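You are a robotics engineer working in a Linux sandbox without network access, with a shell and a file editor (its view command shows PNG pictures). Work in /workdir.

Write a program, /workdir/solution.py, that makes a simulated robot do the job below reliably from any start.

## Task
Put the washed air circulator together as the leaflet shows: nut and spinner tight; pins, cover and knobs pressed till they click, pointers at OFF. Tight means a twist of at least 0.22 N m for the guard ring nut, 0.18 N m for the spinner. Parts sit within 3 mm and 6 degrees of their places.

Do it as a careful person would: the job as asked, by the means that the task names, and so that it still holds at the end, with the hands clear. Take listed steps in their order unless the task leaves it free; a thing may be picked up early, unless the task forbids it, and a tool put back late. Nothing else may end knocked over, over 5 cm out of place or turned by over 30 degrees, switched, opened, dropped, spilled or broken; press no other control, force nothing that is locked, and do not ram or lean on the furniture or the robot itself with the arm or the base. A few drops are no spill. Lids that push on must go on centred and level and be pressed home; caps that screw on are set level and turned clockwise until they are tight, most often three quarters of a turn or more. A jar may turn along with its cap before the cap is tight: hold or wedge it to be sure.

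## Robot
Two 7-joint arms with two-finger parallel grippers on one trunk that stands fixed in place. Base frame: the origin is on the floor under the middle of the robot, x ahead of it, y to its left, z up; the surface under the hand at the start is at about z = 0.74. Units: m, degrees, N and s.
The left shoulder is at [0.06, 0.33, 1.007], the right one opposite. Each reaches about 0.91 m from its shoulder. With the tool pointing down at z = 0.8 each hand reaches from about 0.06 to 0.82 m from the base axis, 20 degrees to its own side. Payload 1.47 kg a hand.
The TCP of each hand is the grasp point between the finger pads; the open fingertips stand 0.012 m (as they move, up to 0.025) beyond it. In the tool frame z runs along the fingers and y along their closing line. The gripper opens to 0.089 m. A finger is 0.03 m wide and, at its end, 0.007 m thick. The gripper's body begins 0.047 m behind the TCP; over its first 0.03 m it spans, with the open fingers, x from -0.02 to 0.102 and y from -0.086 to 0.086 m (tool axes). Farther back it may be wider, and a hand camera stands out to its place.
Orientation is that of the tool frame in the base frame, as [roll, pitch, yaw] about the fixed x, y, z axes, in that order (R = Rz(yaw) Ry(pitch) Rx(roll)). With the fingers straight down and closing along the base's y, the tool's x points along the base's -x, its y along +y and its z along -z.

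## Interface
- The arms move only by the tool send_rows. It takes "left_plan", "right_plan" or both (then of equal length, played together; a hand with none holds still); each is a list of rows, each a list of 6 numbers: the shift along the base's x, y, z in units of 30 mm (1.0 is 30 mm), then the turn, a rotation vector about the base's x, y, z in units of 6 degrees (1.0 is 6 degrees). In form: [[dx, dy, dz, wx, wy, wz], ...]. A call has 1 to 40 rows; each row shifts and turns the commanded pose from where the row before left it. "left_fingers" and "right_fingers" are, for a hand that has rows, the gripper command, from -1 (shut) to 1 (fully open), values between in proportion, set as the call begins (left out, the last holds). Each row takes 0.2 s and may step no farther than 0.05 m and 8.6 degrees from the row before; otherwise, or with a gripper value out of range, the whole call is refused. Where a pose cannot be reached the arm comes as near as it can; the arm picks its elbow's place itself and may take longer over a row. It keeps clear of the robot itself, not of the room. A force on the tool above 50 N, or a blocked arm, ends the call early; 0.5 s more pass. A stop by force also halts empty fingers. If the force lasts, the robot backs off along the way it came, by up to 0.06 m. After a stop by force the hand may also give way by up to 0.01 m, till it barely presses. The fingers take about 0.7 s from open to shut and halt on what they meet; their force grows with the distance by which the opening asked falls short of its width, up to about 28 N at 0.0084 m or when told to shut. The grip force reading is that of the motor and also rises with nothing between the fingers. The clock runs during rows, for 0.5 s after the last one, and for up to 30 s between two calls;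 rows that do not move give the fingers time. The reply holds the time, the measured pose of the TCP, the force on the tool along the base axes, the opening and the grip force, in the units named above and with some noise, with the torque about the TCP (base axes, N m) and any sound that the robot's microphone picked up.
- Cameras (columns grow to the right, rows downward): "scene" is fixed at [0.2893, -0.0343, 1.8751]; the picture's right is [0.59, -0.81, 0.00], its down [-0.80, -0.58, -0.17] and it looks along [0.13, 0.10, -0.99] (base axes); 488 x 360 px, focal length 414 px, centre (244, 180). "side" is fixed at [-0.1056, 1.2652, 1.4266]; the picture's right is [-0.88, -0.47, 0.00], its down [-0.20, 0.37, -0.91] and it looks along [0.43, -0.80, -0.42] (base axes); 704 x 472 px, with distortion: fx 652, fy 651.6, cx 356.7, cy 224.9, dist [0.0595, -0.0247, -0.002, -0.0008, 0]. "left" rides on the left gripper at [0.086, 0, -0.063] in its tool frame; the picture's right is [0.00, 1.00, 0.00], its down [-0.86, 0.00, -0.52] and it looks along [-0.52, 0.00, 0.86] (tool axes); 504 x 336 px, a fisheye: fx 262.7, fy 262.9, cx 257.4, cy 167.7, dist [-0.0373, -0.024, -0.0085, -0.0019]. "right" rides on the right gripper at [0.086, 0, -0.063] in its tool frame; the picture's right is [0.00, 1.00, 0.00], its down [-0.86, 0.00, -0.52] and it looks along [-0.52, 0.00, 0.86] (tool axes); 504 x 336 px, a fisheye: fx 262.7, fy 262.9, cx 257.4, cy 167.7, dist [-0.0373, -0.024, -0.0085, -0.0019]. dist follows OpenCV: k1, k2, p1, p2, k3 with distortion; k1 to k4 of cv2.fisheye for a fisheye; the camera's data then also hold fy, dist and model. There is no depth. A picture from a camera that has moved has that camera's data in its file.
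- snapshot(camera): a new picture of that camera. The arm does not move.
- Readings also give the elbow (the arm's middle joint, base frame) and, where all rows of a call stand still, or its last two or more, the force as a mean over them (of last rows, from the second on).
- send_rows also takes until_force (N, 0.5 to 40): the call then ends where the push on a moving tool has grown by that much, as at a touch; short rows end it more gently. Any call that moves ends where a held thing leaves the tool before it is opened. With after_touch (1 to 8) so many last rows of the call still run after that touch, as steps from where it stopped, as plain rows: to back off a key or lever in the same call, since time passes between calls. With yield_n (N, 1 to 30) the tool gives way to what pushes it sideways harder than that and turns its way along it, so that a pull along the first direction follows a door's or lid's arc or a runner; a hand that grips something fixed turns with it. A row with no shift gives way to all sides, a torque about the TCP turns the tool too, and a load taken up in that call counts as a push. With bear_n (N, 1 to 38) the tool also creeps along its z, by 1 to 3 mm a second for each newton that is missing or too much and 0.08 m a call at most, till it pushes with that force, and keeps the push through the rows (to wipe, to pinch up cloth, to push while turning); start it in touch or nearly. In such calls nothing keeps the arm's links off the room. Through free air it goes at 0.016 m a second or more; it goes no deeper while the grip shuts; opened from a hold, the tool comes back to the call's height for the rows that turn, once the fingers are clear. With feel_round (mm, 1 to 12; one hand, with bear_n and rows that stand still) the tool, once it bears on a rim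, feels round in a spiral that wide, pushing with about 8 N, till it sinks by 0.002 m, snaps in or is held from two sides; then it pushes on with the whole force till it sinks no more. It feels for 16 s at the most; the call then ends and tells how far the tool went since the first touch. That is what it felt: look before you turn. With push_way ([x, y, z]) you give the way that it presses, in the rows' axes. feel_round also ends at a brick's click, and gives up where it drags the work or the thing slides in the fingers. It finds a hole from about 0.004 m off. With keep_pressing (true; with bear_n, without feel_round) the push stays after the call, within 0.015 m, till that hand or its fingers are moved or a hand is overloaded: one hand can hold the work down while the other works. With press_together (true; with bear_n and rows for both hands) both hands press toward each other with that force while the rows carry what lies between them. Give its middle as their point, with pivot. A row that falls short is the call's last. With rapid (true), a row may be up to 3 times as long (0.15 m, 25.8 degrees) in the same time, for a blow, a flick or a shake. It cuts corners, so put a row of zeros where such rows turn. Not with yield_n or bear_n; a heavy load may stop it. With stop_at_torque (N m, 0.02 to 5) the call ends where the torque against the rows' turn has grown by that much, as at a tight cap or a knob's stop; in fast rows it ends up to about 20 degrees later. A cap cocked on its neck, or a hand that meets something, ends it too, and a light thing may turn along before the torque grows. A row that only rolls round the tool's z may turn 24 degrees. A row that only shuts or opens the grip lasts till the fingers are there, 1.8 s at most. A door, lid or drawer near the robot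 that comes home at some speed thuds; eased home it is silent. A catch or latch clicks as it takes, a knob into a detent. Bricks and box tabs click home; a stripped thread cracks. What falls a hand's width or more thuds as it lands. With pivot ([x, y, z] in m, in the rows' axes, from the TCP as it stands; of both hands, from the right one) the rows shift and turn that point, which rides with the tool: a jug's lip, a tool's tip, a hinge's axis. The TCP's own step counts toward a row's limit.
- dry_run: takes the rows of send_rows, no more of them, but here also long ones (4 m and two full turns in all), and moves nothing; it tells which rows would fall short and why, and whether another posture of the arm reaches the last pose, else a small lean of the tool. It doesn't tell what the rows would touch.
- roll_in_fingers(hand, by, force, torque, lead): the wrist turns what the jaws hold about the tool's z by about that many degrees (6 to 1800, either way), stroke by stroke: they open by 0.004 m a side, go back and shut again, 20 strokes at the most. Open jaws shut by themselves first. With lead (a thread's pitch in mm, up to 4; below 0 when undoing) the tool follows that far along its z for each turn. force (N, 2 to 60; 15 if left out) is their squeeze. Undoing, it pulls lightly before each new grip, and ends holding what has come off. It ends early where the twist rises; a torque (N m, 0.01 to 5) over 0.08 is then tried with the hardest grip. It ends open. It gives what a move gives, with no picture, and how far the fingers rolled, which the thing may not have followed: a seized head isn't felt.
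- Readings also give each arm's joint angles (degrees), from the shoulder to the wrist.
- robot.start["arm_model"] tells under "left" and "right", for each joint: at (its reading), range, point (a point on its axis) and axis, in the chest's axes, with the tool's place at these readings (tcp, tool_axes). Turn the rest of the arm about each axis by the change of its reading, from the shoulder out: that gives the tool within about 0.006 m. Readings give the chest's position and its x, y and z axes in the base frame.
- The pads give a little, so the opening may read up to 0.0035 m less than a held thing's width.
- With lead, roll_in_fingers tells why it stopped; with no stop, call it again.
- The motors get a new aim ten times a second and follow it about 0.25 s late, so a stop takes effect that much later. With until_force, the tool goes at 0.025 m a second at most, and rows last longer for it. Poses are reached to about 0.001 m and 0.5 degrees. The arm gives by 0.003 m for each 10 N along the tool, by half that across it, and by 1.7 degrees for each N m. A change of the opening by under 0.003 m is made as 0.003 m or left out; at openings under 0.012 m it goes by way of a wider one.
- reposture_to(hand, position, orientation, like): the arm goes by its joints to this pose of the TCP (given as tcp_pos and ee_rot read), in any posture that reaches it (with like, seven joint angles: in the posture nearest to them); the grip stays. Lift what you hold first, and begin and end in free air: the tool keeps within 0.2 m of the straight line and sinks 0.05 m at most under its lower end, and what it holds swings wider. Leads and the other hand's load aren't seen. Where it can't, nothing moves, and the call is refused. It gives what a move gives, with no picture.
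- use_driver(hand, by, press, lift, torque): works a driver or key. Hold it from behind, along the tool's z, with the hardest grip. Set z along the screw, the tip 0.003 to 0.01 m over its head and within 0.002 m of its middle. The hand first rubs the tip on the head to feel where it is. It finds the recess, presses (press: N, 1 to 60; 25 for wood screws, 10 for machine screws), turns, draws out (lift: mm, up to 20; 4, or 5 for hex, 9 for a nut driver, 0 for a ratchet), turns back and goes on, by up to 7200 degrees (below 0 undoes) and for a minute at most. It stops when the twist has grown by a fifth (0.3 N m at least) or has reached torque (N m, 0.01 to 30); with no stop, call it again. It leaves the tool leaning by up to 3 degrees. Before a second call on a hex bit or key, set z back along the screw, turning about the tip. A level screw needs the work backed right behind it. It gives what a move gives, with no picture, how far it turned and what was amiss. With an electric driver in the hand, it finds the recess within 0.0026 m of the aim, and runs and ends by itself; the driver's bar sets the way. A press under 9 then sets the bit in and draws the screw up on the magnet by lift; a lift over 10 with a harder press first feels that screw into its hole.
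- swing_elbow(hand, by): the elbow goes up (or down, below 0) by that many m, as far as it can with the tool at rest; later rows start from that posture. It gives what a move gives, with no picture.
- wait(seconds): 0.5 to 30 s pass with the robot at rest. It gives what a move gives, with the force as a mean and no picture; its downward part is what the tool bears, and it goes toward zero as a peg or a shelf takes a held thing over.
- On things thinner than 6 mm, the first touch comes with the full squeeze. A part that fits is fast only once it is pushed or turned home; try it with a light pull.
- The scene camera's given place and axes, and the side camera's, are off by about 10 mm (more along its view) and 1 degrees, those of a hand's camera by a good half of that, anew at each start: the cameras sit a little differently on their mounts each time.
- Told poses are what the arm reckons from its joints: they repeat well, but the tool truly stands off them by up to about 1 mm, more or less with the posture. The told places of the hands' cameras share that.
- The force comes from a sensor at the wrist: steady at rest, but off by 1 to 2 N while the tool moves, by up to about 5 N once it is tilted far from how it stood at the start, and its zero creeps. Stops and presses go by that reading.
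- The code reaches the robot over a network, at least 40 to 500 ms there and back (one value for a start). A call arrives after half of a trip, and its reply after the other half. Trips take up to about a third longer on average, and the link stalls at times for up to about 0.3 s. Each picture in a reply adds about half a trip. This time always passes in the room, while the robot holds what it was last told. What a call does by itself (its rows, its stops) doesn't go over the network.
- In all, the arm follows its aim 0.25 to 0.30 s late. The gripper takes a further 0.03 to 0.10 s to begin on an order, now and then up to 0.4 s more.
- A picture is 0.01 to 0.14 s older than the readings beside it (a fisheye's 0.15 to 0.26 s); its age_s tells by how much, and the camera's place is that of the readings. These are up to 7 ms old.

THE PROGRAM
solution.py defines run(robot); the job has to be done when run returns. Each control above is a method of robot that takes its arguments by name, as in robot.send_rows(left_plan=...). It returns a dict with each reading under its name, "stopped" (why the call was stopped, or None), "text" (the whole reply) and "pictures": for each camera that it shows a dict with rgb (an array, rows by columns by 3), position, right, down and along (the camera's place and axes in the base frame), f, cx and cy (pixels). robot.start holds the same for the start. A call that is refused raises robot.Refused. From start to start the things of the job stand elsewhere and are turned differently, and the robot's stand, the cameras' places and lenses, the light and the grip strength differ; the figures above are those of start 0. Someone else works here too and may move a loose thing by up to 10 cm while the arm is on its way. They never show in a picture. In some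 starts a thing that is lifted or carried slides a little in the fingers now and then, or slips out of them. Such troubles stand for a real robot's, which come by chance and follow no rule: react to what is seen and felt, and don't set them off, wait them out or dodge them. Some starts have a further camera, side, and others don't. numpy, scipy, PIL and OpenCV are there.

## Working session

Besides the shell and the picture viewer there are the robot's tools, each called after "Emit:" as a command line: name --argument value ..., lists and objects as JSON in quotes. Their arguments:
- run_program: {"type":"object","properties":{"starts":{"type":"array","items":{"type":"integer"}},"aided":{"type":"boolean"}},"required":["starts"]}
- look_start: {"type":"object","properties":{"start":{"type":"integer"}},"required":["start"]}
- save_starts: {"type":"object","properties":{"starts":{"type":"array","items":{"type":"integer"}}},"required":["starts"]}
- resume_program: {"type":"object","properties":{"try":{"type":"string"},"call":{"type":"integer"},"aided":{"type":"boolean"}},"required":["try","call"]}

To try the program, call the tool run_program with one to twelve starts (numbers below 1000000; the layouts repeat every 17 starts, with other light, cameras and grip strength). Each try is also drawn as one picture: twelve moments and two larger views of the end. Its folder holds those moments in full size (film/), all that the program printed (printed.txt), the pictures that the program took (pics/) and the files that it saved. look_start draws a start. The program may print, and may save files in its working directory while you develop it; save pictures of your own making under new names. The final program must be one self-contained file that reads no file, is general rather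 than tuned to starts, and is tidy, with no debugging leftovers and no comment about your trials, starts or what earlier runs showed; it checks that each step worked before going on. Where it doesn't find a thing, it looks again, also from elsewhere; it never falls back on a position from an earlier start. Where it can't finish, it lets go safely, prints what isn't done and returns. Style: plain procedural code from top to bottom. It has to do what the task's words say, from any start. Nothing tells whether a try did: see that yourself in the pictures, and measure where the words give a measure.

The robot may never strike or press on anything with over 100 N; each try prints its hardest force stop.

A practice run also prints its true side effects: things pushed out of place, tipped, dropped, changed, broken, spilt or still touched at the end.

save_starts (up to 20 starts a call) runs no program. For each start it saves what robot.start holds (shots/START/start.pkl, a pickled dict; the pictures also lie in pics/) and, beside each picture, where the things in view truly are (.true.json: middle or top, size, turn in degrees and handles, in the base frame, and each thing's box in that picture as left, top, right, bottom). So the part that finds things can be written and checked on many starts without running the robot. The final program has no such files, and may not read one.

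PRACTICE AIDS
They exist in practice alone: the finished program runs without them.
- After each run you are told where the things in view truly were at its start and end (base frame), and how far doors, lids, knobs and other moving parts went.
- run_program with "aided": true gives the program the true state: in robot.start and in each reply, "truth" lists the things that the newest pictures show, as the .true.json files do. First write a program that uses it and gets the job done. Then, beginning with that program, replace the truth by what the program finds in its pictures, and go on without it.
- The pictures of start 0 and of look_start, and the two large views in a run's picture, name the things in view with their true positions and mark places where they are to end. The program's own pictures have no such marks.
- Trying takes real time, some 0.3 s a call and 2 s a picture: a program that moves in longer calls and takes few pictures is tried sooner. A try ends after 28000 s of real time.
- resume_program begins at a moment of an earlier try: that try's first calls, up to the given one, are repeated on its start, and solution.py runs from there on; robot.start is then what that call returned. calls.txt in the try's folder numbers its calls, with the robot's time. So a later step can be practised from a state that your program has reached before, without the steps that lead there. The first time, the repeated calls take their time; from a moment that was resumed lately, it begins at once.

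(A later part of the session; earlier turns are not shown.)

Emit:
run_program --starts '[624,504,513,213,216,220,223,227,230,233,236,239]' --aided true

```text
start 624: the program ran to its end; ended at 336 s after 258 calls; force stops 0; side effects: none; picture: runs/061_start624/film.png
truly, at the start (base frame, m): fan body middle [0.645, 0.09, 0.82], turned -90.0 degrees; rear guard middle [0.677, 0.437, 0.764], turned -90.0 degrees; fan impeller middle [0.569, 0.291, 0.757], turned -90.0 degrees; front guard middle [0.683, -0.253, 0.771], turned -90.0 degrees; guard ring nut middle [0.745, -0.08, 0.751], turned -90.0 degrees; spinner middle [0.67, -0.08, 0.753], turned -90.0 degrees; centre cover middle [0.598, -0.08, 0.753], turned -90.0 degrees; locking pin middle [0.52, -0.215, 0.76], turned -90.0 degrees; locking pin middle [0.5, -0.255, 0.751], turned 77.0 degrees; locking pin middle [0.516, -0.374, 0.747], turned 165.0 degrees; control knob middle [0.527, -0.08, 0.752], turned -90.0 degrees; control knob middle [0.527, -0.145, 0.752], turned -90.0 degrees; guard tray middle [0.64, -0.195, 0.75], turned -90.0 degrees
truly, at the end (base frame, m): fan body middle [0.645, 0.09, 0.82], turned -90.0 degrees; rear guard middle [0.677, 0.437, 0.764], turned -90.0 degrees; fan impeller middle [0.569, 0.291, 0.757], turned -90.0 degrees; front guard middle [0.683, -0.253, 0.771], turned -90.0 degrees; guard ring nut middle [0.745, -0.08, 0.751], turned -90.0 degrees; spinner middle [0.67, -0.08, 0.753], turned -90.0 degrees; centre cover middle [0.598, -0.08, 0.753], turned -90.0 degrees; locking pin middle [0.52, -0.215, 0.76], turned -90.0 degrees; locking pin middle [0.502, -0.256, 0.751], turned -9.0 degrees; locking pin middle [0.516, -0.374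, 0.747], turned 165.0 degrees; control knob middle [0.527, -0.08, 0.752], turned -90.0 degrees; control knob middle [0.565, 0.135, 0.775], turned -72.0 degrees; blade tray middle [0.64, 0.375, 0.746], turned -90.0 degrees
Setback: the body is not where it was
knob 1 left (0.5655 0.1354 0.8326 s-75 l0) before (-89.0, [0.565, 0.135, 0.776], 0) after (-72.0, [0.565, 0.135, 0.775], 0)
Setback: the knob does not point at OFF
Setback: the knob does not point at OFF
Setback: the knob does not point at OFF
Setback: the knob does not point at OFF
Setback: the knob does not point at OFF
Setback: the knob does not point at OFF
Setback: the knob does not point at OFF
Setback: the knob does not point at OFF
Setback: the knob does not point at OFF
Setback: the knob does not point at OFF
Setback: the knob does not point at OFF
Not done: knob 1, knob 2, rear guard, nut, impeller, spinner, front guard, pin 1, pin 2, pin 3, cover

start 504: the program ran to its end; ended at 407 s after 237 calls; force stops 0; side effects: none; picture: runs/061_start504/film.png
truly, at the start (base frame, m): fan body middle [0.645, 0.09, 0.82], turned -90.0 degrees; rear guard middle [0.677, 0.437, 0.764], turned -90.0 degrees; fan impeller middle [0.569, 0.291, 0.757], turned -90.0 degrees; front guard middle [0.683, -0.253, 0.771], turned -90.0 degrees; guard ring nut middle [0.745, -0.08, 0.751], turned -90.0 degrees; spinner middle [0.67, -0.08, 0.753], turned -90.0 degrees; centre cover middle [0.6, -0.102, 0.753], turned -3.0 degrees; locking pin middle [0.551, -0.195, 0.751], turned -159.0 degrees; locking pin middle [0.555, -0.29, 0.751], turned 100.0 degrees; locking pin middle [0.508, -0.326, 0.751], turned -152.0 degrees; control knob middle [0.527, -0.08, 0.752], turned -90.0 degrees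; control knob middle [0.533, -0.154, 0.752], turned -36.0 degrees; guard tray middle [0.64, -0.195, 0.75], turned -90.0 degrees
truly, at the end (base frame, m): fan body middle [0.645, 0.09, 0.82], turned -90.0 degrees; rear guard middle [0.677, 0.437, 0.764], turned -90.0 degrees; fan impeller middle [0.569, 0.291, 0.757], turned -90.0 degrees; front guard middle [0.683, -0.253, 0.771], turned -90.0 degrees; guard ring nut middle [0.745, -0.08, 0.751], turned -90.0 degrees; spinner middle [0.67, -0.08, 0.753], turned -90.0 degrees; centre cover middle [0.6, -0.102, 0.753], turned -3.0 degrees; locking pin middle [0.55, -0.193, 0.751], turned 115.0 degrees; locking pin middle [0.558, -0.29, 0.751], turned 16.0 degrees; locking pin middle [0.509, -0.328, 0.751], turned -66.0 degrees; control knob middle [0.565, 0.045, 0.775], turned -89.0 degrees; control knob middle [0.565, 0.135, 0.775], turned -90.0 degrees; guard tray middle [0.64, -0.195, 0.75], turned -90.0 degrees; blade tray middle [0.64, 0.375, 0.746], turned -90.0 degrees; fan leaflet middle [0.93, -0.056, 0.873], turned -87.0 degrees
knob 1 left (0.5646 0.1356 0.8326 s-75 l0) before (-90.0, [0.565, 0.135, 0.776], 0) after (-90.0, [0.565, 0.135, 0.775], 0)
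knob 2 left (0.5703 0.0362 0.8326 s-60 l0) before (-89.0, [0.565, 0.045, 0.776], 0) after (-89.0, [0.565, 0.045, 0.775], 0)
RuntimeError('stop')

start 513: the program ran to its end; ended at 309 s after 233 calls; force stops 0; side effects: none; picture: runs/061_start513/film.png
truly, at the start (base frame, m): fan body middle [0.692, 0.145, 0.82], turned -90.0 degrees; rear guard middle [0.727, 0.487, 0.764], turned -90.0 degrees; fan impeller middle [0.619, 0.341, 0.757], turned -90.0 degrees; front guard middle [0.729, -0.198, 0.771], turned -90.0 degrees; guard ring nut middle [0.792, -0.025, 0.751], turned -90.0 degrees; spinner middle [0.707, -0.054, 0.753], turned 100.0 degrees; centre cover middle [0.652, -0.066, 0.753], turned 173.0 degrees; locking pin middle [0.544, -0.159, 0.751], turned 75.0 degrees; locking pin middle [0.566, -0.205, 0.76], turned -90.0 degrees; locking pin middle [0.546, -0.285, 0.751], turned 92.0 degrees; control knob middle [0.611, 0.002, 0.752], turned -59.0 degrees; control knob middle [0.549, -0.106, 0.752], turned -122.0 degrees; guard tray middle [0.686, -0.14, 0.75], turned -90.0 degrees
truly, at the end (base frame, m): fan body middle [0.692, 0.145, 0.82], turned -90.0 degrees; rear guard middle [0.727, 0.487, 0.764], turned -90.0 degrees; fan impeller middle [0.619, 0.341, 0.757], turned -90.0 degrees; front guard middle [0.729, -0.198, 0.771], turned -90.0 degrees; guard ring nut middle [0.792, -0.025, 0.751], turned -90.0 degrees; spinner middle [0.707, -0.054, 0.753], turned 100.0 degrees; centre cover middle [0.652, -0.066, 0.753], turned 173.0 degrees; locking pin middle [0.541, -0.158, 0.751], turned 162.0 degrees; locking pin middle [0.566, -0.205, 0.76], turned -90.0 degrees; locking pin middle [0.548, -0.284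, 0.751], turned 6.0 degrees; control knob middle [0.612, 0.19, 0.775], turned -90.0 degrees; control knob middle [0.612, 0.1, 0.775], turned -90.0 degrees; guard tray middle [0.686, -0.14, 0.75], turned -90.0 degrees; blade tray middle [0.69, 0.425, 0.746], turned -90.0 degrees; fan leaflet middle [0.955, -0.01, 0.873], turned -90.0 degrees
knob 1 left (0.6174 0.1802 0.8326 s-60 l0) before (-90.0, [0.612, 0.19, 0.776], 0) after (-90.0, [0.612, 0.19, 0.775], 0)
knob 2 left (0.6041 0.0925 0.8326 s45 l0) before (-91.0, [0.612, 0.101, 0.776], 0) after (-90.0, [0.612, 0.1, 0.775], 0)
RuntimeError('stop')

start 213: the program ran to its end; ended at 348 s after 221 calls; force stops 0; side effects: none; picture: runs/061_start213/film.png
truly, at the start (base frame, m): fan body middle [0.695, 0.09, 0.82], turned -90.0 degrees; rear guard middle [0.727, 0.437, 0.764], turned -90.0 degrees; fan impeller middle [0.619, 0.291, 0.757], turned -90.0 degrees; front guard middle [0.733, -0.253, 0.771], turned -90.0 degrees; guard ring nut middle [0.795, -0.08, 0.751], turned -90.0 degrees; spinner middle [0.72, -0.08, 0.753], turned -90.0 degrees; centre cover middle [0.652, -0.116, 0.753], turned -135.0 degrees; locking pin middle [0.57, -0.215, 0.76], turned -90.0 degrees; locking pin middle [0.552, -0.247, 0.751], turned 42.0 degrees; locking pin middle [0.528, -0.361, 0.747], turned -139.0 degrees; control knob middle [0.577, -0.08, 0.752], turned -90.0 degrees; control knob middle [0.577, -0.145, 0.752], turned -90.0 degrees
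truly, at the end (base frame, m): fan body middle [0.695, 0.09, 0.82], turned -90.0 degrees; rear guard middle [0.727, 0.437, 0.764], turned -90.0 degrees; fan impeller middle [0.619, 0.291, 0.757], turned -90.0 degrees; front guard middle [0.733, -0.253, 0.771], turned -90.0 degrees; guard ring nut middle [0.795, -0.08, 0.751], turned -90.0 degrees; spinner middle [0.72, -0.08, 0.753], turned -90.0 degrees; centre cover middle [0.652, -0.116, 0.753], turned -135.0 degrees; locking pin middle [0.57, -0.215, 0.76], turned -90.0 degrees; locking pin middle [0.554, -0.248, 0.751], turned -42.0 degrees; locking pin middle [0.528, -0.361, 0.747], turned -139.0 degrees; control knob middle [0.615, 0.045, 0.775], turned -90.0 degrees; control knob middle [0.615, 0.135, 0.775], turned -90.0 degrees; guard tray middle [0.69, -0.195, 0.75], turned -90.0 degrees; blade tray middle [0.69, 0.375, 0.746], turned -90.0 degrees; fan leaflet middle [0.973, -0.054, 0.873], turned -87.0 degrees
knob 1 left (0.6219 0.1435 0.8326 s45 l0) before (-90.0, [0.615, 0.135, 0.776], 0) after (-90.0, [0.615, 0.135, 0.775], 0)
knob 2 left (0.6063 0.0530 0.8326 s-45 l0) before (-90.0, [0.615, 0.045, 0.776], 0) after (-90.0, [0.615, 0.045, 0.775], 0)
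RuntimeError('stop')

start 216: the program ran to its end; ended at 290 s after 224 calls; force stops 0; side effects: none; picture: runs/061_start216/film.png
truly, at the start (base frame, m): fan body middle [0.645, 0.09, 0.82], turned -90.0 degrees; rear guard middle [0.677, 0.437, 0.764], turned -90.0 degrees; fan impeller middle [0.569, 0.291, 0.757], turned -90.0 degrees; front guard middle [0.683, -0.253, 0.771], turned -90.0 degrees; guard ring nut middle [0.745, -0.08, 0.751], turned -90.0 degrees; spinner middle [0.67, -0.08, 0.753], turned -90.0 degrees; centre cover middle [0.598, -0.08, 0.753], turned -90.0 degrees; locking pin middle [0.52, -0.215, 0.76], turned -90.0 degrees; locking pin middle [0.5, -0.255, 0.751], turned 77.0 degrees; locking pin middle [0.516, -0.374, 0.747], turned 165.0 degrees; control knob middle [0.527, -0.08, 0.752], turned -90.0 degrees; control knob middle [0.527, -0.145, 0.752], turned -90.0 degrees; guard tray middle [0.64, -0.195, 0.75], turned -90.0 degrees
truly, at the end (base frame, m): fan body middle [0.645, 0.09, 0.82], turned -90.0 degrees; rear guard middle [0.677, 0.437, 0.764], turned -90.0 degrees; fan impeller middle [0.569, 0.291, 0.757], turned -90.0 degrees; front guard middle [0.683, -0.253, 0.771], turned -90.0 degrees; guard ring nut middle [0.745, -0.08, 0.751], turned -90.0 degrees; spinner middle [0.67, -0.08, 0.753], turned -90.0 degrees; centre cover middle [0.598, -0.08, 0.753], turned -90.0 degrees; locking pin middle [0.52, -0.215, 0.76], turned -90.0 degrees; locking pin middle [0.502, -0.256, 0.751], turned -9.0 degrees; locking pin middle [0.516, -0.374, 0.747], turned 165.0 degrees; control knob middle [0.565, 0.135, 0.775], turned -90.0 degrees; control knob middle [0.565, 0.045, 0.775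], turned -90.0 degrees; guard tray middle [0.64, -0.195, 0.75], turned -90.0 degrees; blade tray middle [0.64, 0.375, 0.746], turned -90.0 degrees; fan leaflet middle [0.919, -0.048, 0.873], turned -91.0 degrees
knob 1 left (0.5648 0.1347 0.8326 s-75 l0) before (-90.0, [0.565, 0.135, 0.776], 0) after (-90.0, [0.565, 0.135, 0.775], 0)
knob 2 left (0.5705 0.0353 0.8326 s-60 l0) before (-90.0, [0.565, 0.045, 0.776], 0) after (-90.0, [0.565, 0.045, 0.775], 0)
RuntimeError('stop')

start 220: the program ran to its end; ended at 430 s after 233 calls; force stops 0; side effects: none; picture: runs/061_start220/film.png
truly, at the start (base frame, m): fan body middle [0.686, 0.145, 0.82], turned -91.0 degrees; rear guard middle [0.727, 0.487, 0.764], turned -90.0 degrees; fan impeller middle [0.619, 0.341, 0.757], turned -90.0 degrees; front guard middle [0.72, -0.198, 0.771], turned -91.0 degrees; guard ring nut middle [0.784, -0.026, 0.751], turned -91.0 degrees; spinner middle [0.709, -0.025, 0.753], turned -91.0 degrees; centre cover middle [0.637, -0.024, 0.753], turned -91.0 degrees; locking pin middle [0.578, -0.131, 0.751], turned 104.0 degrees; locking pin middle [0.557, -0.203, 0.76], turned -91.0 degrees; locking pin middle [0.593, -0.33, 0.747], turned -23.0 degrees; control knob middle [0.573, 0.008, 0.752], turned -28.0 degrees; control knob middle [0.565, -0.088, 0.752], turned -91.0 degrees
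truly, at the end (base frame, m): fan body middle [0.686, 0.145, 0.82], turned -91.0 degrees; rear guard middle [0.727, 0.487, 0.764], turned -90.0 degrees; fan impeller middle [0.619, 0.341, 0.757], turned -90.0 degrees; front guard middle [0.72, -0.198, 0.771], turned -91.0 degrees; guard ring nut middle [0.784, -0.026, 0.751], turned -91.0 degrees; spinner middle [0.709, -0.025, 0.753], turned -91.0 degrees; centre cover middle [0.637, -0.024, 0.753], turned -91.0 degrees; locking pin middle [0.581, -0.13, 0.751], turned 18.0 degrees; locking pin middle [0.557, -0.203, 0.76], turned -91.0 degrees; locking pin middle [0.593, -0.33, 0.747], turned -23.0 degrees; control knob middle [0.605, 0.101, 0.775], turned -91.0 degrees; control knob middle [0.607, 0.191, 0.775], turned -92.0 degrees; guard tray middle [0.678, -0.14, 0.75], turned -91.0 degrees; blade tray middle [0.69, 0.425, 0.746], turned -90.0 degrees; fan leaflet middle [0.961, -0.009, 0.873], turned -89.0 degrees
knob 1 left (0.6114 0.1830 0.8326 s-60 l0) before (-92.0, [0.607, 0.191, 0.776], 0) after (-92.0, [0.607, 0.191, 0.775], 0)
knob 2 left (0.5971 0.0949 0.8326 s45 l0) before (-91.0, [0.605, 0.101, 0.776], 0) after (-91.0, [0.605, 0.101, 0.775], 0)
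RuntimeError('stop')

start 223: the program ran to its end; ended at 291 s after 219 calls; force stops 0; side effects: none; picture: runs/061_start223/film.png
truly, at the start (base frame, m): fan body middle [0.595, 0.09, 0.82], turned -90.0 degrees; rear guard middle [0.627, 0.437, 0.764], turned -90.0 degrees; fan impeller middle [0.519, 0.291, 0.757], turned -90.0 degrees; front guard middle [0.633, -0.253, 0.771], turned -90.0 degrees; guard ring nut middle [0.695, -0.08, 0.751], turned -90.0 degrees; spinner middle [0.437, 0.033, 0.749], turned -177.0 degrees; centre cover middle [0.548, -0.08, 0.753], turned -90.0 degrees; locking pin middle [0.456, -0.199, 0.751], turned 177.0 degrees; locking pin middle [0.478, -0.288, 0.751], turned -33.0 degrees; locking pin middle [0.511, -0.32, 0.751], turned -107.0 degrees; control knob middle [0.477, -0.058, 0.752], turned 134.0 degrees; control knob middle [0.462, -0.149, 0.752], turned 11.0 degrees; guard tray middle [0.59, -0.195, 0.75], turned -90.0 degrees
truly, at the end (base frame, m): fan body middle [0.595, 0.09, 0.82], turned -90.0 degrees; rear guard middle [0.627, 0.437, 0.764], turned -90.0 degrees; fan impeller middle [0.519, 0.291, 0.757], turned -90.0 degrees; front guard middle [0.633, -0.253, 0.771], turned -90.0 degrees; guard ring nut middle [0.695, -0.08, 0.751], turned -90.0 degrees; spinner middle [0.437, 0.033, 0.749], turned -177.0 degrees; centre cover middle [0.548, -0.08, 0.753], turned -90.0 degrees; locking pin middle [0.456, -0.197, 0.751], turned 92.0 degrees; locking pin middle [0.479, -0.286, 0.751], turned 51.0 degrees; locking pin middle [0.513, -0.321, 0.751], turned -22.0 degrees; control knob middle [0.515, 0.135, 0.775], turned -90.0 degrees; control knob middle [0.515, 0.045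, 0.775], turned -89.0 degrees; guard tray middle [0.59, -0.195, 0.75], turned -90.0 degrees; blade tray middle [0.59, 0.375, 0.746], turned -90.0 degrees; fan leaflet middle [0.881, -0.053, 0.873], turned -87.0 degrees
knob 1 left (0.5047 0.1328 0.8326 s15 l0) before (-90.0, [0.515, 0.135, 0.776], 0) after (-90.0, [0.515, 0.135, 0.775], 0)
knob 2 left (0.5148 0.0340 0.8326 s-90 l0) before (-90.0, [0.515, 0.045, 0.776], 0) after (-89.0, [0.515, 0.045, 0.775], 0)
RuntimeError('stop')

start 227: the program ran to its end; ended at 335 s after 253 calls; force stops 0; side effects: none; picture: runs/061_start227/film.png
truly, at the start (base frame, m): fan body middle [0.635, 0.153, 0.82], turned -91.0 degrees; rear guard middle [0.677, 0.487, 0.764], turned -90.0 degrees; fan impeller middle [0.569, 0.341, 0.757], turned -90.0 degrees; front guard middle [0.669, -0.19, 0.771], turned -91.0 degrees; guard ring nut middle [0.733, -0.018, 0.751], turned -91.0 degrees; spinner middle [0.674, -0.005, 0.753], turned -18.0 degrees; centre cover middle [0.59, -0.039, 0.753], turned 37.0 degrees; locking pin middle [0.539, -0.133, 0.751], turned 144.0 degrees; locking pin middle [0.547, -0.202, 0.751], turned 105.0 degrees; locking pin middle [0.531, -0.331, 0.747], turned -6.0 degrees; control knob middle [0.514, 0.0, 0.752], turned -108.0 degrees; control knob middle [0.514, -0.081, 0.752], turned -91.0 degrees; guard tray middle [0.627, -0.132, 0.75], turned -91.0 degrees
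truly, at the end (base frame, m): fan body middle [0.635, 0.153, 0.82], turned -91.0 degrees; rear guard middle [0.677, 0.487, 0.764], turned -90.0 degrees; fan impeller middle [0.569, 0.341, 0.757], turned -90.0 degrees; front guard middle [0.669, -0.19, 0.771], turned -91.0 degrees; guard ring nut middle [0.733, -0.018, 0.751], turned -91.0 degrees; spinner middle [0.674, -0.005, 0.753], turned -18.0 degrees; centre cover middle [0.59, -0.039, 0.753], turned 37.0 degrees; locking pin middle [0.541, -0.131, 0.751], turned 58.0 degrees; locking pin middle [0.549, -0.201, 0.751], turned 20.0 degrees; locking pin middle [0.531, -0.331, 0.747], turned -6.0 degrees; control knob middle [0.554, 0.109, 0.775], turned -90.0 degrees; control knob middle [0.555, 0.199, 0.775], turned -93.0 degrees; guard tray middle [0.627, -0.132, 0.75], turned -91.0 degrees; blade tray middle [0.64, 0.425, 0.746], turned -90.0 degrees; fan leaflet middle [0.931, -0.005, 0.873], turned -90.0 degrees
knob 1 left (0.5435 0.2003 0.8326 s0 l0) before (-93.0, [0.556, 0.199, 0.776], 0) after (-93.0, [0.555, 0.199, 0.775], 0)
knob 2 left (0.5536 0.1106 0.8326 s-30 l0) before (-90.0, [0.555, 0.109, 0.776], 0) after (-90.0, [0.554, 0.109, 0.775], 0)
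RuntimeError('stop')

start 230: the program ran to its end; ended at 344 s after 233 calls; force stops 0; side effects: none; picture: runs/061_start230/film.png
truly, at the start (base frame, m): fan body middle [0.695, 0.09, 0.82], turned -90.0 degrees; rear guard middle [0.727, 0.437, 0.764], turned -90.0 degrees; fan impeller middle [0.619, 0.291, 0.757], turned -90.0 degrees; front guard middle [0.733, -0.253, 0.771], turned -90.0 degrees; guard ring nut middle [0.795, -0.08, 0.751], turned -90.0 degrees; spinner middle [0.72, -0.08, 0.753], turned -90.0 degrees; centre cover middle [0.652, -0.116, 0.753], turned -135.0 degrees; locking pin middle [0.57, -0.215, 0.76], turned -90.0 degrees; locking pin middle [0.552, -0.247, 0.751], turned 42.0 degrees; locking pin middle [0.528, -0.361, 0.747], turned -139.0 degrees; control knob middle [0.577, -0.08, 0.752], turned -90.0 degrees; control knob middle [0.577, -0.145, 0.752], turned -90.0 degrees; guard tray middle [0.69, -0.195, 0.75], turned -90.0 degrees
truly, at the end (base frame, m): fan body middle [0.695, 0.09, 0.82], turned -90.0 degrees; rear guard middle [0.727, 0.437, 0.764], turned -90.0 degrees; fan impeller middle [0.619, 0.291, 0.757], turned -90.0 degrees; front guard middle [0.733, -0.253, 0.771], turned -90.0 degrees; guard ring nut middle [0.795, -0.08, 0.751], turned -90.0 degrees; spinner middle [0.72, -0.08, 0.753], turned -90.0 degrees; centre cover middle [0.652, -0.116, 0.753], turned -135.0 degrees; locking pin middle [0.57, -0.215, 0.76], turned -90.0 degrees; locking pin middle [0.554, -0.248, 0.751], turned -42.0 degrees; locking pin middle [0.528, -0.361, 0.747], turned -139.0 degrees; control knob middle [0.615, 0.135, 0.775], turned -91.0 degrees; control knob middle [0.615, 0.045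, 0.775], turned -89.0 degrees; guard tray middle [0.69, -0.195, 0.75], turned -90.0 degrees; blade tray middle [0.69, 0.375, 0.746], turned -90.0 degrees; fan leaflet middle [0.973, -0.054, 0.873], turned -87.0 degrees
knob 1 left (0.6232 0.1436 0.8326 s45 l0) before (-91.0, [0.615, 0.135, 0.776], 0) after (-91.0, [0.615, 0.135, 0.775], 0)
knob 2 left (0.6055 0.0508 0.8326 s-30 l0) before (-90.0, [0.615, 0.045, 0.776], 0) after (-89.0, [0.615, 0.045, 0.775], 0)
RuntimeError('stop')

start 233: the program ran to its end; ended at 479 s after 303 calls; force stops 0; side effects: none; picture: runs/061_start233/film.png
truly, at the start (base frame, m): fan body middle [0.645, 0.09, 0.82], turned -90.0 degrees; rear guard middle [0.677, 0.437, 0.764], turned -90.0 degrees; fan impeller middle [0.569, 0.291, 0.757], turned -90.0 degrees; front guard middle [0.683, -0.253, 0.771], turned -90.0 degrees; guard ring nut middle [0.745, -0.08, 0.751], turned -90.0 degrees; spinner middle [0.67, -0.08, 0.753], turned -90.0 degrees; centre cover middle [0.598, -0.08, 0.753], turned -90.0 degrees; locking pin middle [0.52, -0.215, 0.76], turned -90.0 degrees; locking pin middle [0.5, -0.255, 0.751], turned 77.0 degrees; locking pin middle [0.516, -0.374, 0.747], turned 165.0 degrees; control knob middle [0.527, -0.08, 0.752], turned -90.0 degrees; control knob middle [0.527, -0.145, 0.752], turned -90.0 degrees; guard tray middle [0.64, -0.195, 0.75], turned -90.0 degrees
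truly, at the end (base frame, m): fan body middle [0.645, 0.09, 0.82], turned -90.0 degrees; rear guard middle [0.677, 0.437, 0.764], turned -90.0 degrees; fan impeller middle [0.569, 0.291, 0.757], turned -90.0 degrees; front guard middle [0.683, -0.253, 0.771], turned -90.0 degrees; guard ring nut middle [0.745, -0.08, 0.751], turned -90.0 degrees; spinner middle [0.67, -0.08, 0.753], turned -90.0 degrees; centre cover middle [0.598, -0.08, 0.753], turned -90.0 degrees; locking pin middle [0.52, -0.215, 0.76], turned -90.0 degrees; locking pin middle [0.502, -0.256, 0.751], turned -9.0 degrees; locking pin middle [0.516, -0.374, 0.747], turned 165.0 degrees; control knob middle [0.565, 0.135, 0.775], turned -90.0 degrees; control knob middle [0.565, 0.045, 0.775], turned -90.0 degrees; guard tray middle [0.64, -0.195, 0.75], turned -90.0 degrees; blade tray middle [0.64, 0.375, 0.746], turned -90.0 degrees; fan leaflet middle [0.919, -0.048, 0.873], turned -91.0 degrees
Setback: the knob is not where it was
knob 1 left (0.5660 0.1347 0.8326 s-75 l0) before (-90.0, [0.565, 0.135, 0.776], 0) after (-90.0, [0.565, 0.135, 0.775], 0)
knob 2 left (0.5717 0.0363 0.8326 s-60 l0) before (-90.0, [0.565, 0.045, 0.776], 0) after (-90.0, [0.565, 0.045, 0.775], 0)
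RuntimeError('stop')

start 236: the program ran to its end; ended at 358 s after 250 calls; force stops 0; side effects: none; picture: runs/061_start236/film.png
truly, at the start (base frame, m): fan body middle [0.645, 0.09, 0.82], turned -90.0 degrees; rear guard middle [0.677, 0.437, 0.764], turned -90.0 degrees; fan impeller middle [0.569, 0.291, 0.757], turned -90.0 degrees; front guard middle [0.683, -0.253, 0.771], turned -90.0 degrees; guard ring nut middle [0.745, -0.08, 0.751], turned -90.0 degrees; spinner middle [0.682, -0.103, 0.753], turned -122.0 degrees; centre cover middle [0.598, -0.08, 0.753], turned -90.0 degrees; locking pin middle [0.52, -0.215, 0.76], turned -90.0 degrees; locking pin middle [0.491, -0.266, 0.754], turned -3.0 degrees; locking pin middle [0.501, -0.31, 0.751], turned 76.0 degrees; control knob middle [0.546, -0.086, 0.752], turned 6.0 degrees; control knob middle [0.55, -0.144, 0.752], turned 149.0 degrees; guard tray middle [0.64, -0.195, 0.75], turned -90.0 degrees
truly, at the end (base frame, m): fan body middle [0.645, 0.09, 0.82], turned -90.0 degrees; rear guard middle [0.677, 0.437, 0.764], turned -90.0 degrees; fan impeller middle [0.569, 0.291, 0.757], turned -90.0 degrees; front guard middle [0.683, -0.253, 0.771], turned -90.0 degrees; guard ring nut middle [0.745, -0.08, 0.751], turned -90.0 degrees; spinner middle [0.682, -0.103, 0.753], turned -122.0 degrees; centre cover middle [0.598, -0.08, 0.753], turned -90.0 degrees; locking pin middle [0.52, -0.215, 0.76], turned -90.0 degrees; locking pin middle [0.491, -0.266, 0.754], turned -5.0 degrees; locking pin middle [0.498, -0.309, 0.751], turned 161.0 degrees; control knob middle [0.565, 0.135, 0.775], turned -91.0 degrees; control knob middle [0.565, 0.045, 0.775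], turned -90.0 degrees; guard tray middle [0.64, -0.195, 0.75], turned -90.0 degrees; blade tray middle [0.64, 0.375, 0.746], turned -90.0 degrees; fan leaflet middle [0.905, -0.06, 0.873], turned -90.0 degrees
knob 1 left (0.5644 0.1342 0.8326 s-75 l0) before (-90.0, [0.565, 0.135, 0.776], 0) after (-90.0, [0.565, 0.135, 0.775], 0)
knob 2 left (0.5698 0.0354 0.8326 s-60 l0) before (-90.0, [0.565, 0.045, 0.776], 0) after (-90.0, [0.565, 0.045, 0.775], 0)
RuntimeError('stop')

start 239: the program ran to its end; ended at 314 s after 233 calls; force stops 0; side effects: none; picture: runs/061_start239/film.png
truly, at the start (base frame, m): fan body middle [0.595, 0.09, 0.82], turned -90.0 degrees; rear guard middle [0.612, 0.436, 0.764], turned -90.0 degrees; fan impeller middle [0.505, 0.29, 0.757], turned -90.0 degrees; front guard middle [0.633, -0.253, 0.771], turned -90.0 degrees; guard ring nut middle [0.695, -0.08, 0.751], turned -90.0 degrees; spinner middle [0.607, -0.1, 0.753], turned 174.0 degrees; centre cover middle [0.538, -0.058, 0.753], turned -173.0 degrees; locking pin middle [0.47, -0.215, 0.76], turned -90.0 degrees; locking pin middle [0.451, -0.287, 0.751], turned -30.0 degrees; locking pin middle [0.501, -0.327, 0.751], turned -71.0 degrees; control knob middle [0.438, 0.007, 0.748], turned -78.0 degrees; control knob middle [0.477, -0.145, 0.752], turned -90.0 degrees; guard tray middle [0.59, -0.195, 0.75], turned -90.0 degrees
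truly, at the end (base frame, m): fan body middle [0.595, 0.09, 0.82], turned -90.0 degrees; rear guard middle [0.612, 0.436, 0.764], turned -90.0 degrees; fan impeller middle [0.505, 0.29, 0.757], turned -90.0 degrees; front guard middle [0.633, -0.253, 0.771], turned -90.0 degrees; guard ring nut middle [0.695, -0.08, 0.751], turned -90.0 degrees; spinner middle [0.607, -0.1, 0.753], turned 174.0 degrees; centre cover middle [0.538, -0.058, 0.753], turned -173.0 degrees; locking pin middle [0.47, -0.215, 0.76], turned -90.0 degrees; locking pin middle [0.452, -0.285, 0.751], turned 54.0 degrees; locking pin middle [0.504, -0.327, 0.751], turned 14.0 degrees; control knob middle [0.515, 0.135, 0.775], turned -90.0 degrees; control knob middle [0.515, 0.045, 0.775], turned -90.0 degrees; guard tray middle [0.59, -0.195, 0.75], turned -90.0 degrees; blade tray middle [0.575, 0.374, 0.746], turned -90.0 degrees; fan leaflet middle [0.871, -0.055, 0.873], turned -87.0 degrees
knob 1 left (0.5202 0.1257 0.8326 s-60 l0) before (-90.0, [0.515, 0.135, 0.776], 0) after (-90.0, [0.515, 0.135, 0.775], 0)
knob 2 right (0.5116 0.0347 0.8326 s75 l0) before (-90.0, [0.515, 0.045, 0.776], 0) after (-90.0, [0.515, 0.045, 0.775], 0)
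RuntimeError('stop')
```

```bash
cd /workdir; cp dev/final_24of24.py solution.py; for s in 624 216; do echo == $s; awk '/> press knob 1/{f=1} f{print; n++} n>32{exit}' runs/061_start$s/log.txt | cut -c1-215; done; grep -n "body is not" -B22 runs/061_start624/log.txt | cut -c1-170 | head -40
```

```text
== 624
 199.0 #137   > press knob 1
 201.3 #138    . send l 6  (0.5276 0.1360 0.8488 s-1 l28) F [-0.21, -0.2, -0.18] Tz 0.03 o 0.0889 q3 -10 q7 65 q5 -47 q6 11 ey 0.293  
 201.3 #139    fit knob 1 moved [0.5 0.1 0. ] share 0.85 err [0.5 0.4 0.2] true [0.565, 0.135, 0.776] yaw -89.0/-90 tilt 0/0
 202.9 #140    . send l 1 {'left_fingers': -1.0} (0.5276 0.1361 0.8487 s-1 l28) F [-0.14, -0.26, -0.23] Tz 0.03 o 0.0 q3 -10 q7 65 q5 -47 q6 11 ey 0.293  
 206.0 #141    . repo l 0  (0.5630 0.1347 0.8410 s-69 l2) F [-0.6, 0.2, 0.0] Tz 0.0 o 0.0 q3 2 q7 -49 q5 1 q6 46 ey 0.278  
 206.9 #142    . repo l 0  (0.5654 0.1350 0.8397 s-75 l-0) F [-0.2, -0.2, -0.1] Tz 0.0 o 0.0 q3 2 q7 -53 q5 -1 q6 48 ey 0.275  
 207.9 #143    . send l 2  (0.5660 0.1358 0.8297 s-75 l0) F [-0.4, -0.1, 0.0] Tz 0.0 o 0.0 q3 2 q7 -54 q5 -1 q6 46 ey 0.275  
 209.5 #144    . send l 4 {'until_force': 6} (0.5654 0.1352 0.8173 s-75 l0) F [-0.21, -0.38, -0.2] Tz 0.0 o 0.0 q3 2 q7 -53 q5 -1 q6 45 ey 0.272  
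 210.5 #145    . send l 2  (0.5654 0.1352 0.8152 s-75 l0) F [-0.2, -0.3, -0.2] Tz 0.0 o 0.0 q3 2 q7 -53 q5 -1 q6 45 ey 0.272  
 211.5 #146    . send l 2  (0.5647 0.1355 0.8133 s-75 l-0) F [-0.6, 0.0, 0.1] Tz 0.0 o 0.0 q3 2 q7 -53 q5 -1 q6 44 ey 0.272  
 212.6 #147    . send l 2  (0.5646 0.1354 0.8113 s-75 l-0) F [-0.4, -0.2, 0.3] Tz 0.0 o 0.0 q3 2 q7 -53 q5 -1 q6 44 ey 0.272  
 213.6 #148    . send l 2  (0.5648 0.1356 0.8093 s-75 l-0) F [0.1, -0.5, 0.0] Tz 0.0 o 0.0 q3 2 q7 -53 q5 -1 q6 44 ey 0.271  
 215.4 #149    . send l 2  (0.5658 0.1349 0.8090 s-75 l0) F [-0.1, -0.2, 5.2] Tz 0.0 o 0.0 q3 2 q7 -53 q5 -1 q6 44 ey 0.271  
 216.4 #150    . send l 2  (0.5659 0.1349 0.8089 s-75 l0) F [-3.0, 1.0, 9.9] Tz 0.0 o 0.0 q3 2 q7 -53 q5 -1 q6 44 ey 0.271  
 217.5 #151    . send l 2  (0.5658 0.1350 0.8089 s-75 l0) F [-2.2, 0.8, 13.7] Tz 0.0 o 0.0 q3 2 q7 -53 q5 -1 q6 43 ey 0.271  
 218.5 #152    . send l 2  (0.5657 0.1350 0.8088 s-75 l0) F [-3.0, 1.2, 18.1] Tz 0.0 o 0.0 q3 2 q7 -53 q5 -1 q6 43 ey 0.272  
 219.5 #153    . send l 2  (0.5656 0.1350 0.8087 s-75 l0) F [-3.8, 1.4, 22.4] Tz 0.0 o 0.0 q3 2 q7 -53 q5 -1 q6 43 ey 0.272  
 220.6 #154    . send l 2  (0.5654 0.1350 0.8076 s-75 l0) F [-3.4, 1.0, 24.1] Tz 0.01 o 0.0 q3 2 q7 -53 q5 -1 q6 42 ey 0.271  {'heard': 'snap'}
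 222.2 #155    . send l 5  (0.5641 0.1355 0.8302 s-75 l0) F [-0.3, -0.4, -0.2] Tz -0.01 o 0.0 q3 2 q7 -53 q5 -1 q6 47 ey 0.275  
 224.3 #156   . send l 3  (0.5650 0.1351 0.8720 s-75 l-0) F [-0.6, -0.3, -0.2] Tz 0.0 o 0.0 q3 3 q7 -53 q5 -1 q6 53 ey 0.281  
 227.1 #157   . repo l 0  (0.5316 0.1354 0.8720 s-1 l24) F [-0.1, -0.2, -0.2] Tz 0.03 o 0.0 q3 -5 q7 47 q5 -28 q6 18 ey 0.298  
 228.1 #158   . send l 2  (0.5318 0.1363 0.8508 s-1 l24) F [-0.2, -0.3, -0.4] Tz 0.04 o 0.0 q3 -6 q7 49 q5 -31 q6 15 ey 0.292  
 229.6 #159   . send l 1 {'left_fingers': 1.0} (0.5318 0.1363 0.8511 s-1 l24) F [-0.24, -0.4, -0.29] Tz 0.04 o 0.0889 q3 -6 q7 49 q5 -31 q6 15 ey 0.292  
 231.6 #161   . send l 6  (0.5318 0.1363 0.8510 s-1 l24) F [-0.27, -0.39, -0.29] Tz 0.03 o 0.0889 q3 -6 q7 49 q5 -31 q6 15 ey 0.292  
 231.6 #162   fit pointer moved [0.5 0.3 0. ] share 1.00 err [0.5 0.6 1.2] true [0.565, 0.135, 0.775] yaw -72.0/-71 tilt 0/0
 233.7 #163   . send l 6  (0.5318 0.1363 0.8510 s-1 l24) F [-0.29, -0.33, -0.27] Tz 0.03 o 0.0889 q3 -6 q7 49 q5 -31 q6 15 ey 0.292  
 233.7 #164   fit pointer moved [0.5 0.4 0. ] share 1.00 err [0.4 0.7 1.2] true [0.565, 0.135, 0.775] yaw -72.0/-71 tilt 0/0
 235.8 #165   . send l 6  (0.5318 0.1363 0.8510 s-1 l24) F [-0.3, -0.31, -0.27] Tz 0.04 o 0.0889 q3 -6 q7 49 q5 -31 q6 15 ey 0.292  
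 235.8 #166   fit pointer moved [0.5 0.4 0. ] share 0.98 err [0.4 0.6 1.2] true [0.565, 0.135, 0.775] yaw -72.0/-70 tilt 0/0
 235.8 #166   ! fit_knob Setback('the knob does not point at OFF')
 235.8 #166  > recover
 235.8 #166  > fit_knob knob 1
 235.8 #166   > find knob 1
== 216
 149.1 #112   > press knob 1
 151.3 #113    . send l 6  (0.5211 0.1515 0.8433 s-21 l36) F [-0.16, 0.26, -0.18] Tz -0.01 o 0.0888 q3 6 q7 -5 q5 6 q6 -15 ey 0.298  
 151.3 #114    fit knob 1 moved [0.1 0.1 0. ] share 0.91 err [-0.2 -0.3  0.3] true [0.565, 0.135, 0.776] yaw -90.0/-90 tilt 0/0
 152.9 #115    . send l 1 {'left_fingers': -1.0} (0.5212 0.1515 0.8432 s-21 l36) F [-0.23, 0.17, -0.13] Tz 0.01 o 0.0 q3 6 q7 -5 q5 6 q6 -15 ey 0.298  
 154.8 #116    . repo l 0  (0.5562 0.1386 0.8398 s-64 l7) F [-0.1, 0.7, -0.6] Tz 0.01 o 0.0 q3 2 q7 -50 q5 7 q6 39 ey 0.285  
 155.8 #117    . repo l 0  (0.5654 0.1346 0.8400 s-75 l0) F [-0.1, 0.0, 0.6] Tz 0.0 o 0.0 q3 1 q7 -54 q5 -1 q6 48 ey 0.275  
 156.8 #118    . send l 2  (0.5645 0.1351 0.8290 s-75 l0) F [-0.6, 0.2, 0.2] Tz 0.01 o 0.0 q3 1 q7 -53 q5 -1 q6 47 ey 0.273  
 158.3 #119    . send l 4 {'until_force': 6} (0.5642 0.1346 0.8179 s-75 l0) F [-0.42, 0.21, -0.2] Tz 0.01 o 0.0 q3 1 q7 -53 q5 -1 q6 45 ey 0.272  
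 159.3 #120    . send l 2  (0.5641 0.1344 0.8158 s-75 l0) F [-0.5, 0.5, -0.2] Tz 0.02 o 0.0 q3 1 q7 -53 q5 -1 q6 45 ey 0.271  
 160.3 #121    . send l 2  (0.5641 0.1344 0.8137 s-75 l0) F [-0.5, 0.1, 0.0] Tz 0.02 o 0.0 q3 1 q7 -53 q5 -1 q6 44 ey 0.271  
 161.3 #122    . send l 2  (0.5640 0.1343 0.8117 s-75 l0) F [-0.4, 0.2, -0.4] Tz 0.02 o 0.0 q3 1 q7 -53 q5 -1 q6 44 ey 0.271  
 162.3 #123    . send l 2  (0.5639 0.1345 0.8097 s-75 l0) F [-0.4, 0.4, 0.0] Tz 0.01 o 0.0 q3 1 q7 -53 q5 -1 q6 44 ey 0.270  
 163.4 #124    . send l 2  (0.5643 0.1344 0.8092 s-75 l0) F [-0.6, 0.3, 2.6] Tz 0.02 o 0.0 q3 1 q7 -53 q5 -1 q6 44 ey 0.270  
 164.4 #125    . send l 2  (0.5649 0.1346 0.8091 s-75 l0) F [-2.8, 1.2, 5.8] Tz 0.01 o 0.0 q3 1 q7 -53 q5 -1 q6 44 ey 0.270  
 165.4 #126    . send l 2  (0.5649 0.1347 0.8090 s-75 l0) F [-4.0, 1.2, 10.7] Tz 0.01 o 0.0 q3 2 q7 -53 q5 -1 q6 43 ey 0.270  
 166.4 #127    . send l 2  (0.5647 0.1349 0.8090 s-75 l0) F [-2.3, 1.1, 13.5] Tz 0.0 o 0.0 q3 1 q7 -53 q5 -1 q6 43 ey 0.271  
 167.4 #128    . send l 2  (0.5647 0.1349 0.8089 s-75 l1) F [-2.4, 0.7, 15.9] Tz 0.0 o 0.0 q3 2 q7 -53 q5 -1 q6 42 ey 0.271  
 168.4 #129    . send l 2  (0.5647 0.1349 0.8089 s-75 l0) F [-4.1, 2.4, 21.0] Tz 0.01 o 0.0 q3 1 q7 -53 q5 -1 q6 42 ey 0.271  
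 169.4 #130    . send l 2  (0.5645 0.1350 0.8088 s-75 l1) F [-3.6, 1.6, 24.8] Tz 0.01 o 0.0 q3 2 q7 -53 q5 -1 q6 42 ey 0.271  
 170.5 #131    . send l 2  (0.5641 0.1348 0.8087 s-75 l1) F [-3.2, 2.2, 27.4] Tz 0.01 o 0.0 q3 1 q7 -53 q5 -1 q6 41 ey 0.271  
 171.5 #132    . send l 2  (0.5637 0.1349 0.8085 s-75 l1) F [-0.6, 0.7, 27.2] Tz 0.01 o 0.0 q3 2 q7 -53 q5 -1 q6 41 ey 0.272  
 172.5 #133    . send l 2  (0.5636 0.1348 0.8078 s-75 l1) F [-2.1, 0.2, 27.1] Tz 0.01 o 0.0 q3 2 q7 -53 q5 -1 q6 41 ey 0.271  {'heard': 'snap'}
 174.5 #134    . send l 6  (0.5644 0.1338 0.8334 s-75 l0) F [-0.5, -0.1, -0.4] Tz 0.01 o 0.0 q3 2 q7 -53 q5 -1 q6 47 ey 0.275  
 175.5 #135   . send l 2  (0.5639 0.1339 0.8529 s-75 l0) F [-0.4, 0.0, -0.5] Tz 0.01 o 0.0 q3 2 q7 -53 q5 -1 q6 50 ey 0.277  
 177.7 #136   . repo l 0  (0.5175 0.1530 0.8524 s-21 l40) F [-0.3, 0.1, -0.1] Tz -0.01 o 0.0 q3 6 q7 -2 q5 2 q6 -21 ey 0.300  
 178.8 #137   . send l 2  (0.5183 0.1522 0.8398 s-21 l40) F [-0.3, 0.4, -0.2] Tz -0.03 o 0.0 q3 6 q7 -3 q5 3 q6 -23 ey 0.296  
 180.2 #138   . send l 1 {'left_fingers': 1.0} (0.5184 0.1522 0.8399 s-21 l40) F [-0.31, 0.41, -0.2] Tz -0.03 o 0.0888 q3 6 q7 -3 q5 3 q6 -23 ey 0.296  
 182.2 #140   . send l 6  (0.5184 0.1522 0.8398 s-21 l40) F [-0.3, 0.41, -0.21] Tz -0.04 o 0.0888 q3 6 q7 -3 q5 3 q6 -23 ey 0.296  
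 182.2 #141   fit pointer moved [0.7 0.1 0. ] share 1.00 err [ 0.4 -0.3  1.3] true [0.565, 0.135, 0.775] yaw -90.0/-90 tilt 0/0
 182.2 #141  > fit_knob knob 2
 182.2 #141   > find knob 2
 182.2 #141    > survey right 0
 184.9 #142     . repo l 0  (0.3798 0.5000 1.0003 s25 l5) F [-0.4, 0.5, -0.3] Tz -0.01 o 0.0888 q3 -0 q7 -3 q5 0 q6 63 ey 0.292  
76- 112.6 #73      . send l 2  (0.6389 0.1383 0.9167 s-67 l37) F [-0.1, 0.3, -0.4] Tz 0.07 o 0.0889 q3 1 q7 -92 q5 50 q6 41 ey 0.304  
77- 112.6 #74      fit body moved [-0.8  0.9 -0.7] share 0.51 err [-0.2  0.7 -0.2] true [0.645, 0.09, 0.82] yaw -90.0/-90 tilt 0/0
78- 112.6 #74      fit body moved [-0.8  0.9 -0.6] share 0.50 err [-0.2  0.7 -0.1] true [0.645, 0.09, 0.82] yaw -90.0/-90 tilt 0/0
79- 112.6 #74      fit body moved [-0.8  0.9 -0.6] share 0.51 err [-0.2  0.7 -0.1] true [0.645, 0.09, 0.82] yaw -90.0/-90 tilt 0/0
80- 112.6 #74      fit body moved [-0.8  0.9 -0.6] share 0.51 err [-0.2  0.7 -0.1] true [0.645, 0.09, 0.82] yaw -90.0/-90 tilt 0/0
81- 112.6 #74      fit body moved [-0.8  0.9 -0.6] share 0.51 err [-0.2  0.7 -0.1] true [0.645, 0.09, 0.82] yaw -90.0/-90 tilt 0/0
82- 112.6 #74      fit body moved [-0.6  1.  -3.9] share 0.31 err [ 1.7  9.8 -3.4] true [0.645, 0.09, 0.82] yaw -90.0/-111 tilt 0/0
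83- 112.6 #74      fit body moved [-0.6  1.  -3.8] share 0.32 err [ 1.7  9.8 -3.3] true [0.645, 0.09, 0.82] yaw -90.0/-111 tilt 0/0
84- 112.6 #74      fit body moved [-0.8  5.9 -0.6] share 0.51 err [-0.2  0.7 -0.1] true [0.645, 0.09, 0.82] yaw -90.0/-90 tilt 0/0
85- 112.6 #74      fit body moved [-0.8  5.9 -0.7] share 0.51 err [-0.2  0.7 -0.2] true [0.645, 0.09, 0.82] yaw -90.0/-90 tilt 0/0
86- 112.6 #74      fit body moved [-0.8  5.9 -0.6] share 0.50 err [-0.2  0.7 -0.1] true [0.645, 0.09, 0.82] yaw -90.0/-90 tilt 0/0
87- 112.6 #74      fit body moved [-0.8  5.9 -0.7] share 0.51 err [-0.2  0.7 -0.2] true [0.645, 0.09, 0.82] yaw -90.0/-90 tilt 0/0
88- 112.6 #74      fit body moved [-0.8  5.9 -0.7] share 0.51 err [-0.2  0.7 -0.2] true [0.645, 0.09, 0.82] yaw -90.0/-90 tilt 0/0
89- 112.6 #74      fit body moved [-0.8  5.9 -0.6] share 0.51 err [-0.2  0.7 -0.1] true [0.645, 0.09, 0.82] yaw -90.0/-90 tilt 0/0
90- 112.6 #74      fit body moved [-0.6  5.9 -3.8] share 0.31 err [ 1.7  9.8 -3.3] true [0.645, 0.09, 0.82] yaw -90.0/-111 tilt 0/0
91- 112.6 #74      fit body moved [-3.6  5.9  1.1] share 0.13 err [  2.  -65.6   1.6] true [0.645, 0.09, 0.82] yaw -90.0/-87 tilt 0/0
92- 112.6 #74      fit body moved [-5.3  6.4  0.6] share 0.15 err [  0.2 -63.8   1.1] true [0.645, 0.09, 0.82] yaw -90.0/-90 tilt 0/0
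93- 112.6 #74      fit body moved [-3.5  6.   1.4] share 0.13 err [  2.1 -65.5   1.9] true [0.645, 0.09, 0.82] yaw -90.0/-87 tilt 0/0
94- 112.6 #74      fit body moved [ -1.8  -2.2 -14.4] share 0.09 err [  3.8 -70.2 -13.9] true [0.645, 0.09, 0.82] yaw -90.0/-95 tilt 0/0
95- 112.6 #74      fit body moved [-3.1  6.3  2.2] share 0.14 err [  2.5 -65.4   2.7] true [0.645, 0.09, 0.82] yaw -90.0/-86 tilt 0/0
96- 112.6 #74      fit body moved [ 0.8  2.2 -6.5] share 0.09 err [  7.5 -60.5  -6. ] true [0.645, 0.09, 0.82] yaw -90.0/-107 tilt 0/0
97- 112.6 #74      fit body moved [2.7 3.  1.5] share 0.07 err [  9.3 -59.9   2. ] true [0.645, 0.09, 0.82] yaw -90.0/-107 tilt 0/0
98: 112.6 #74      ! locate Setback('the body is not where it was')
99: 112.6 #74     ! bring Setback('the body is not where it was')
100: 112.6 #74    ! install Setback('the body is not where it was')
101: 112.6 #74   ! fit_knob Setback('the body is not where it was')
```

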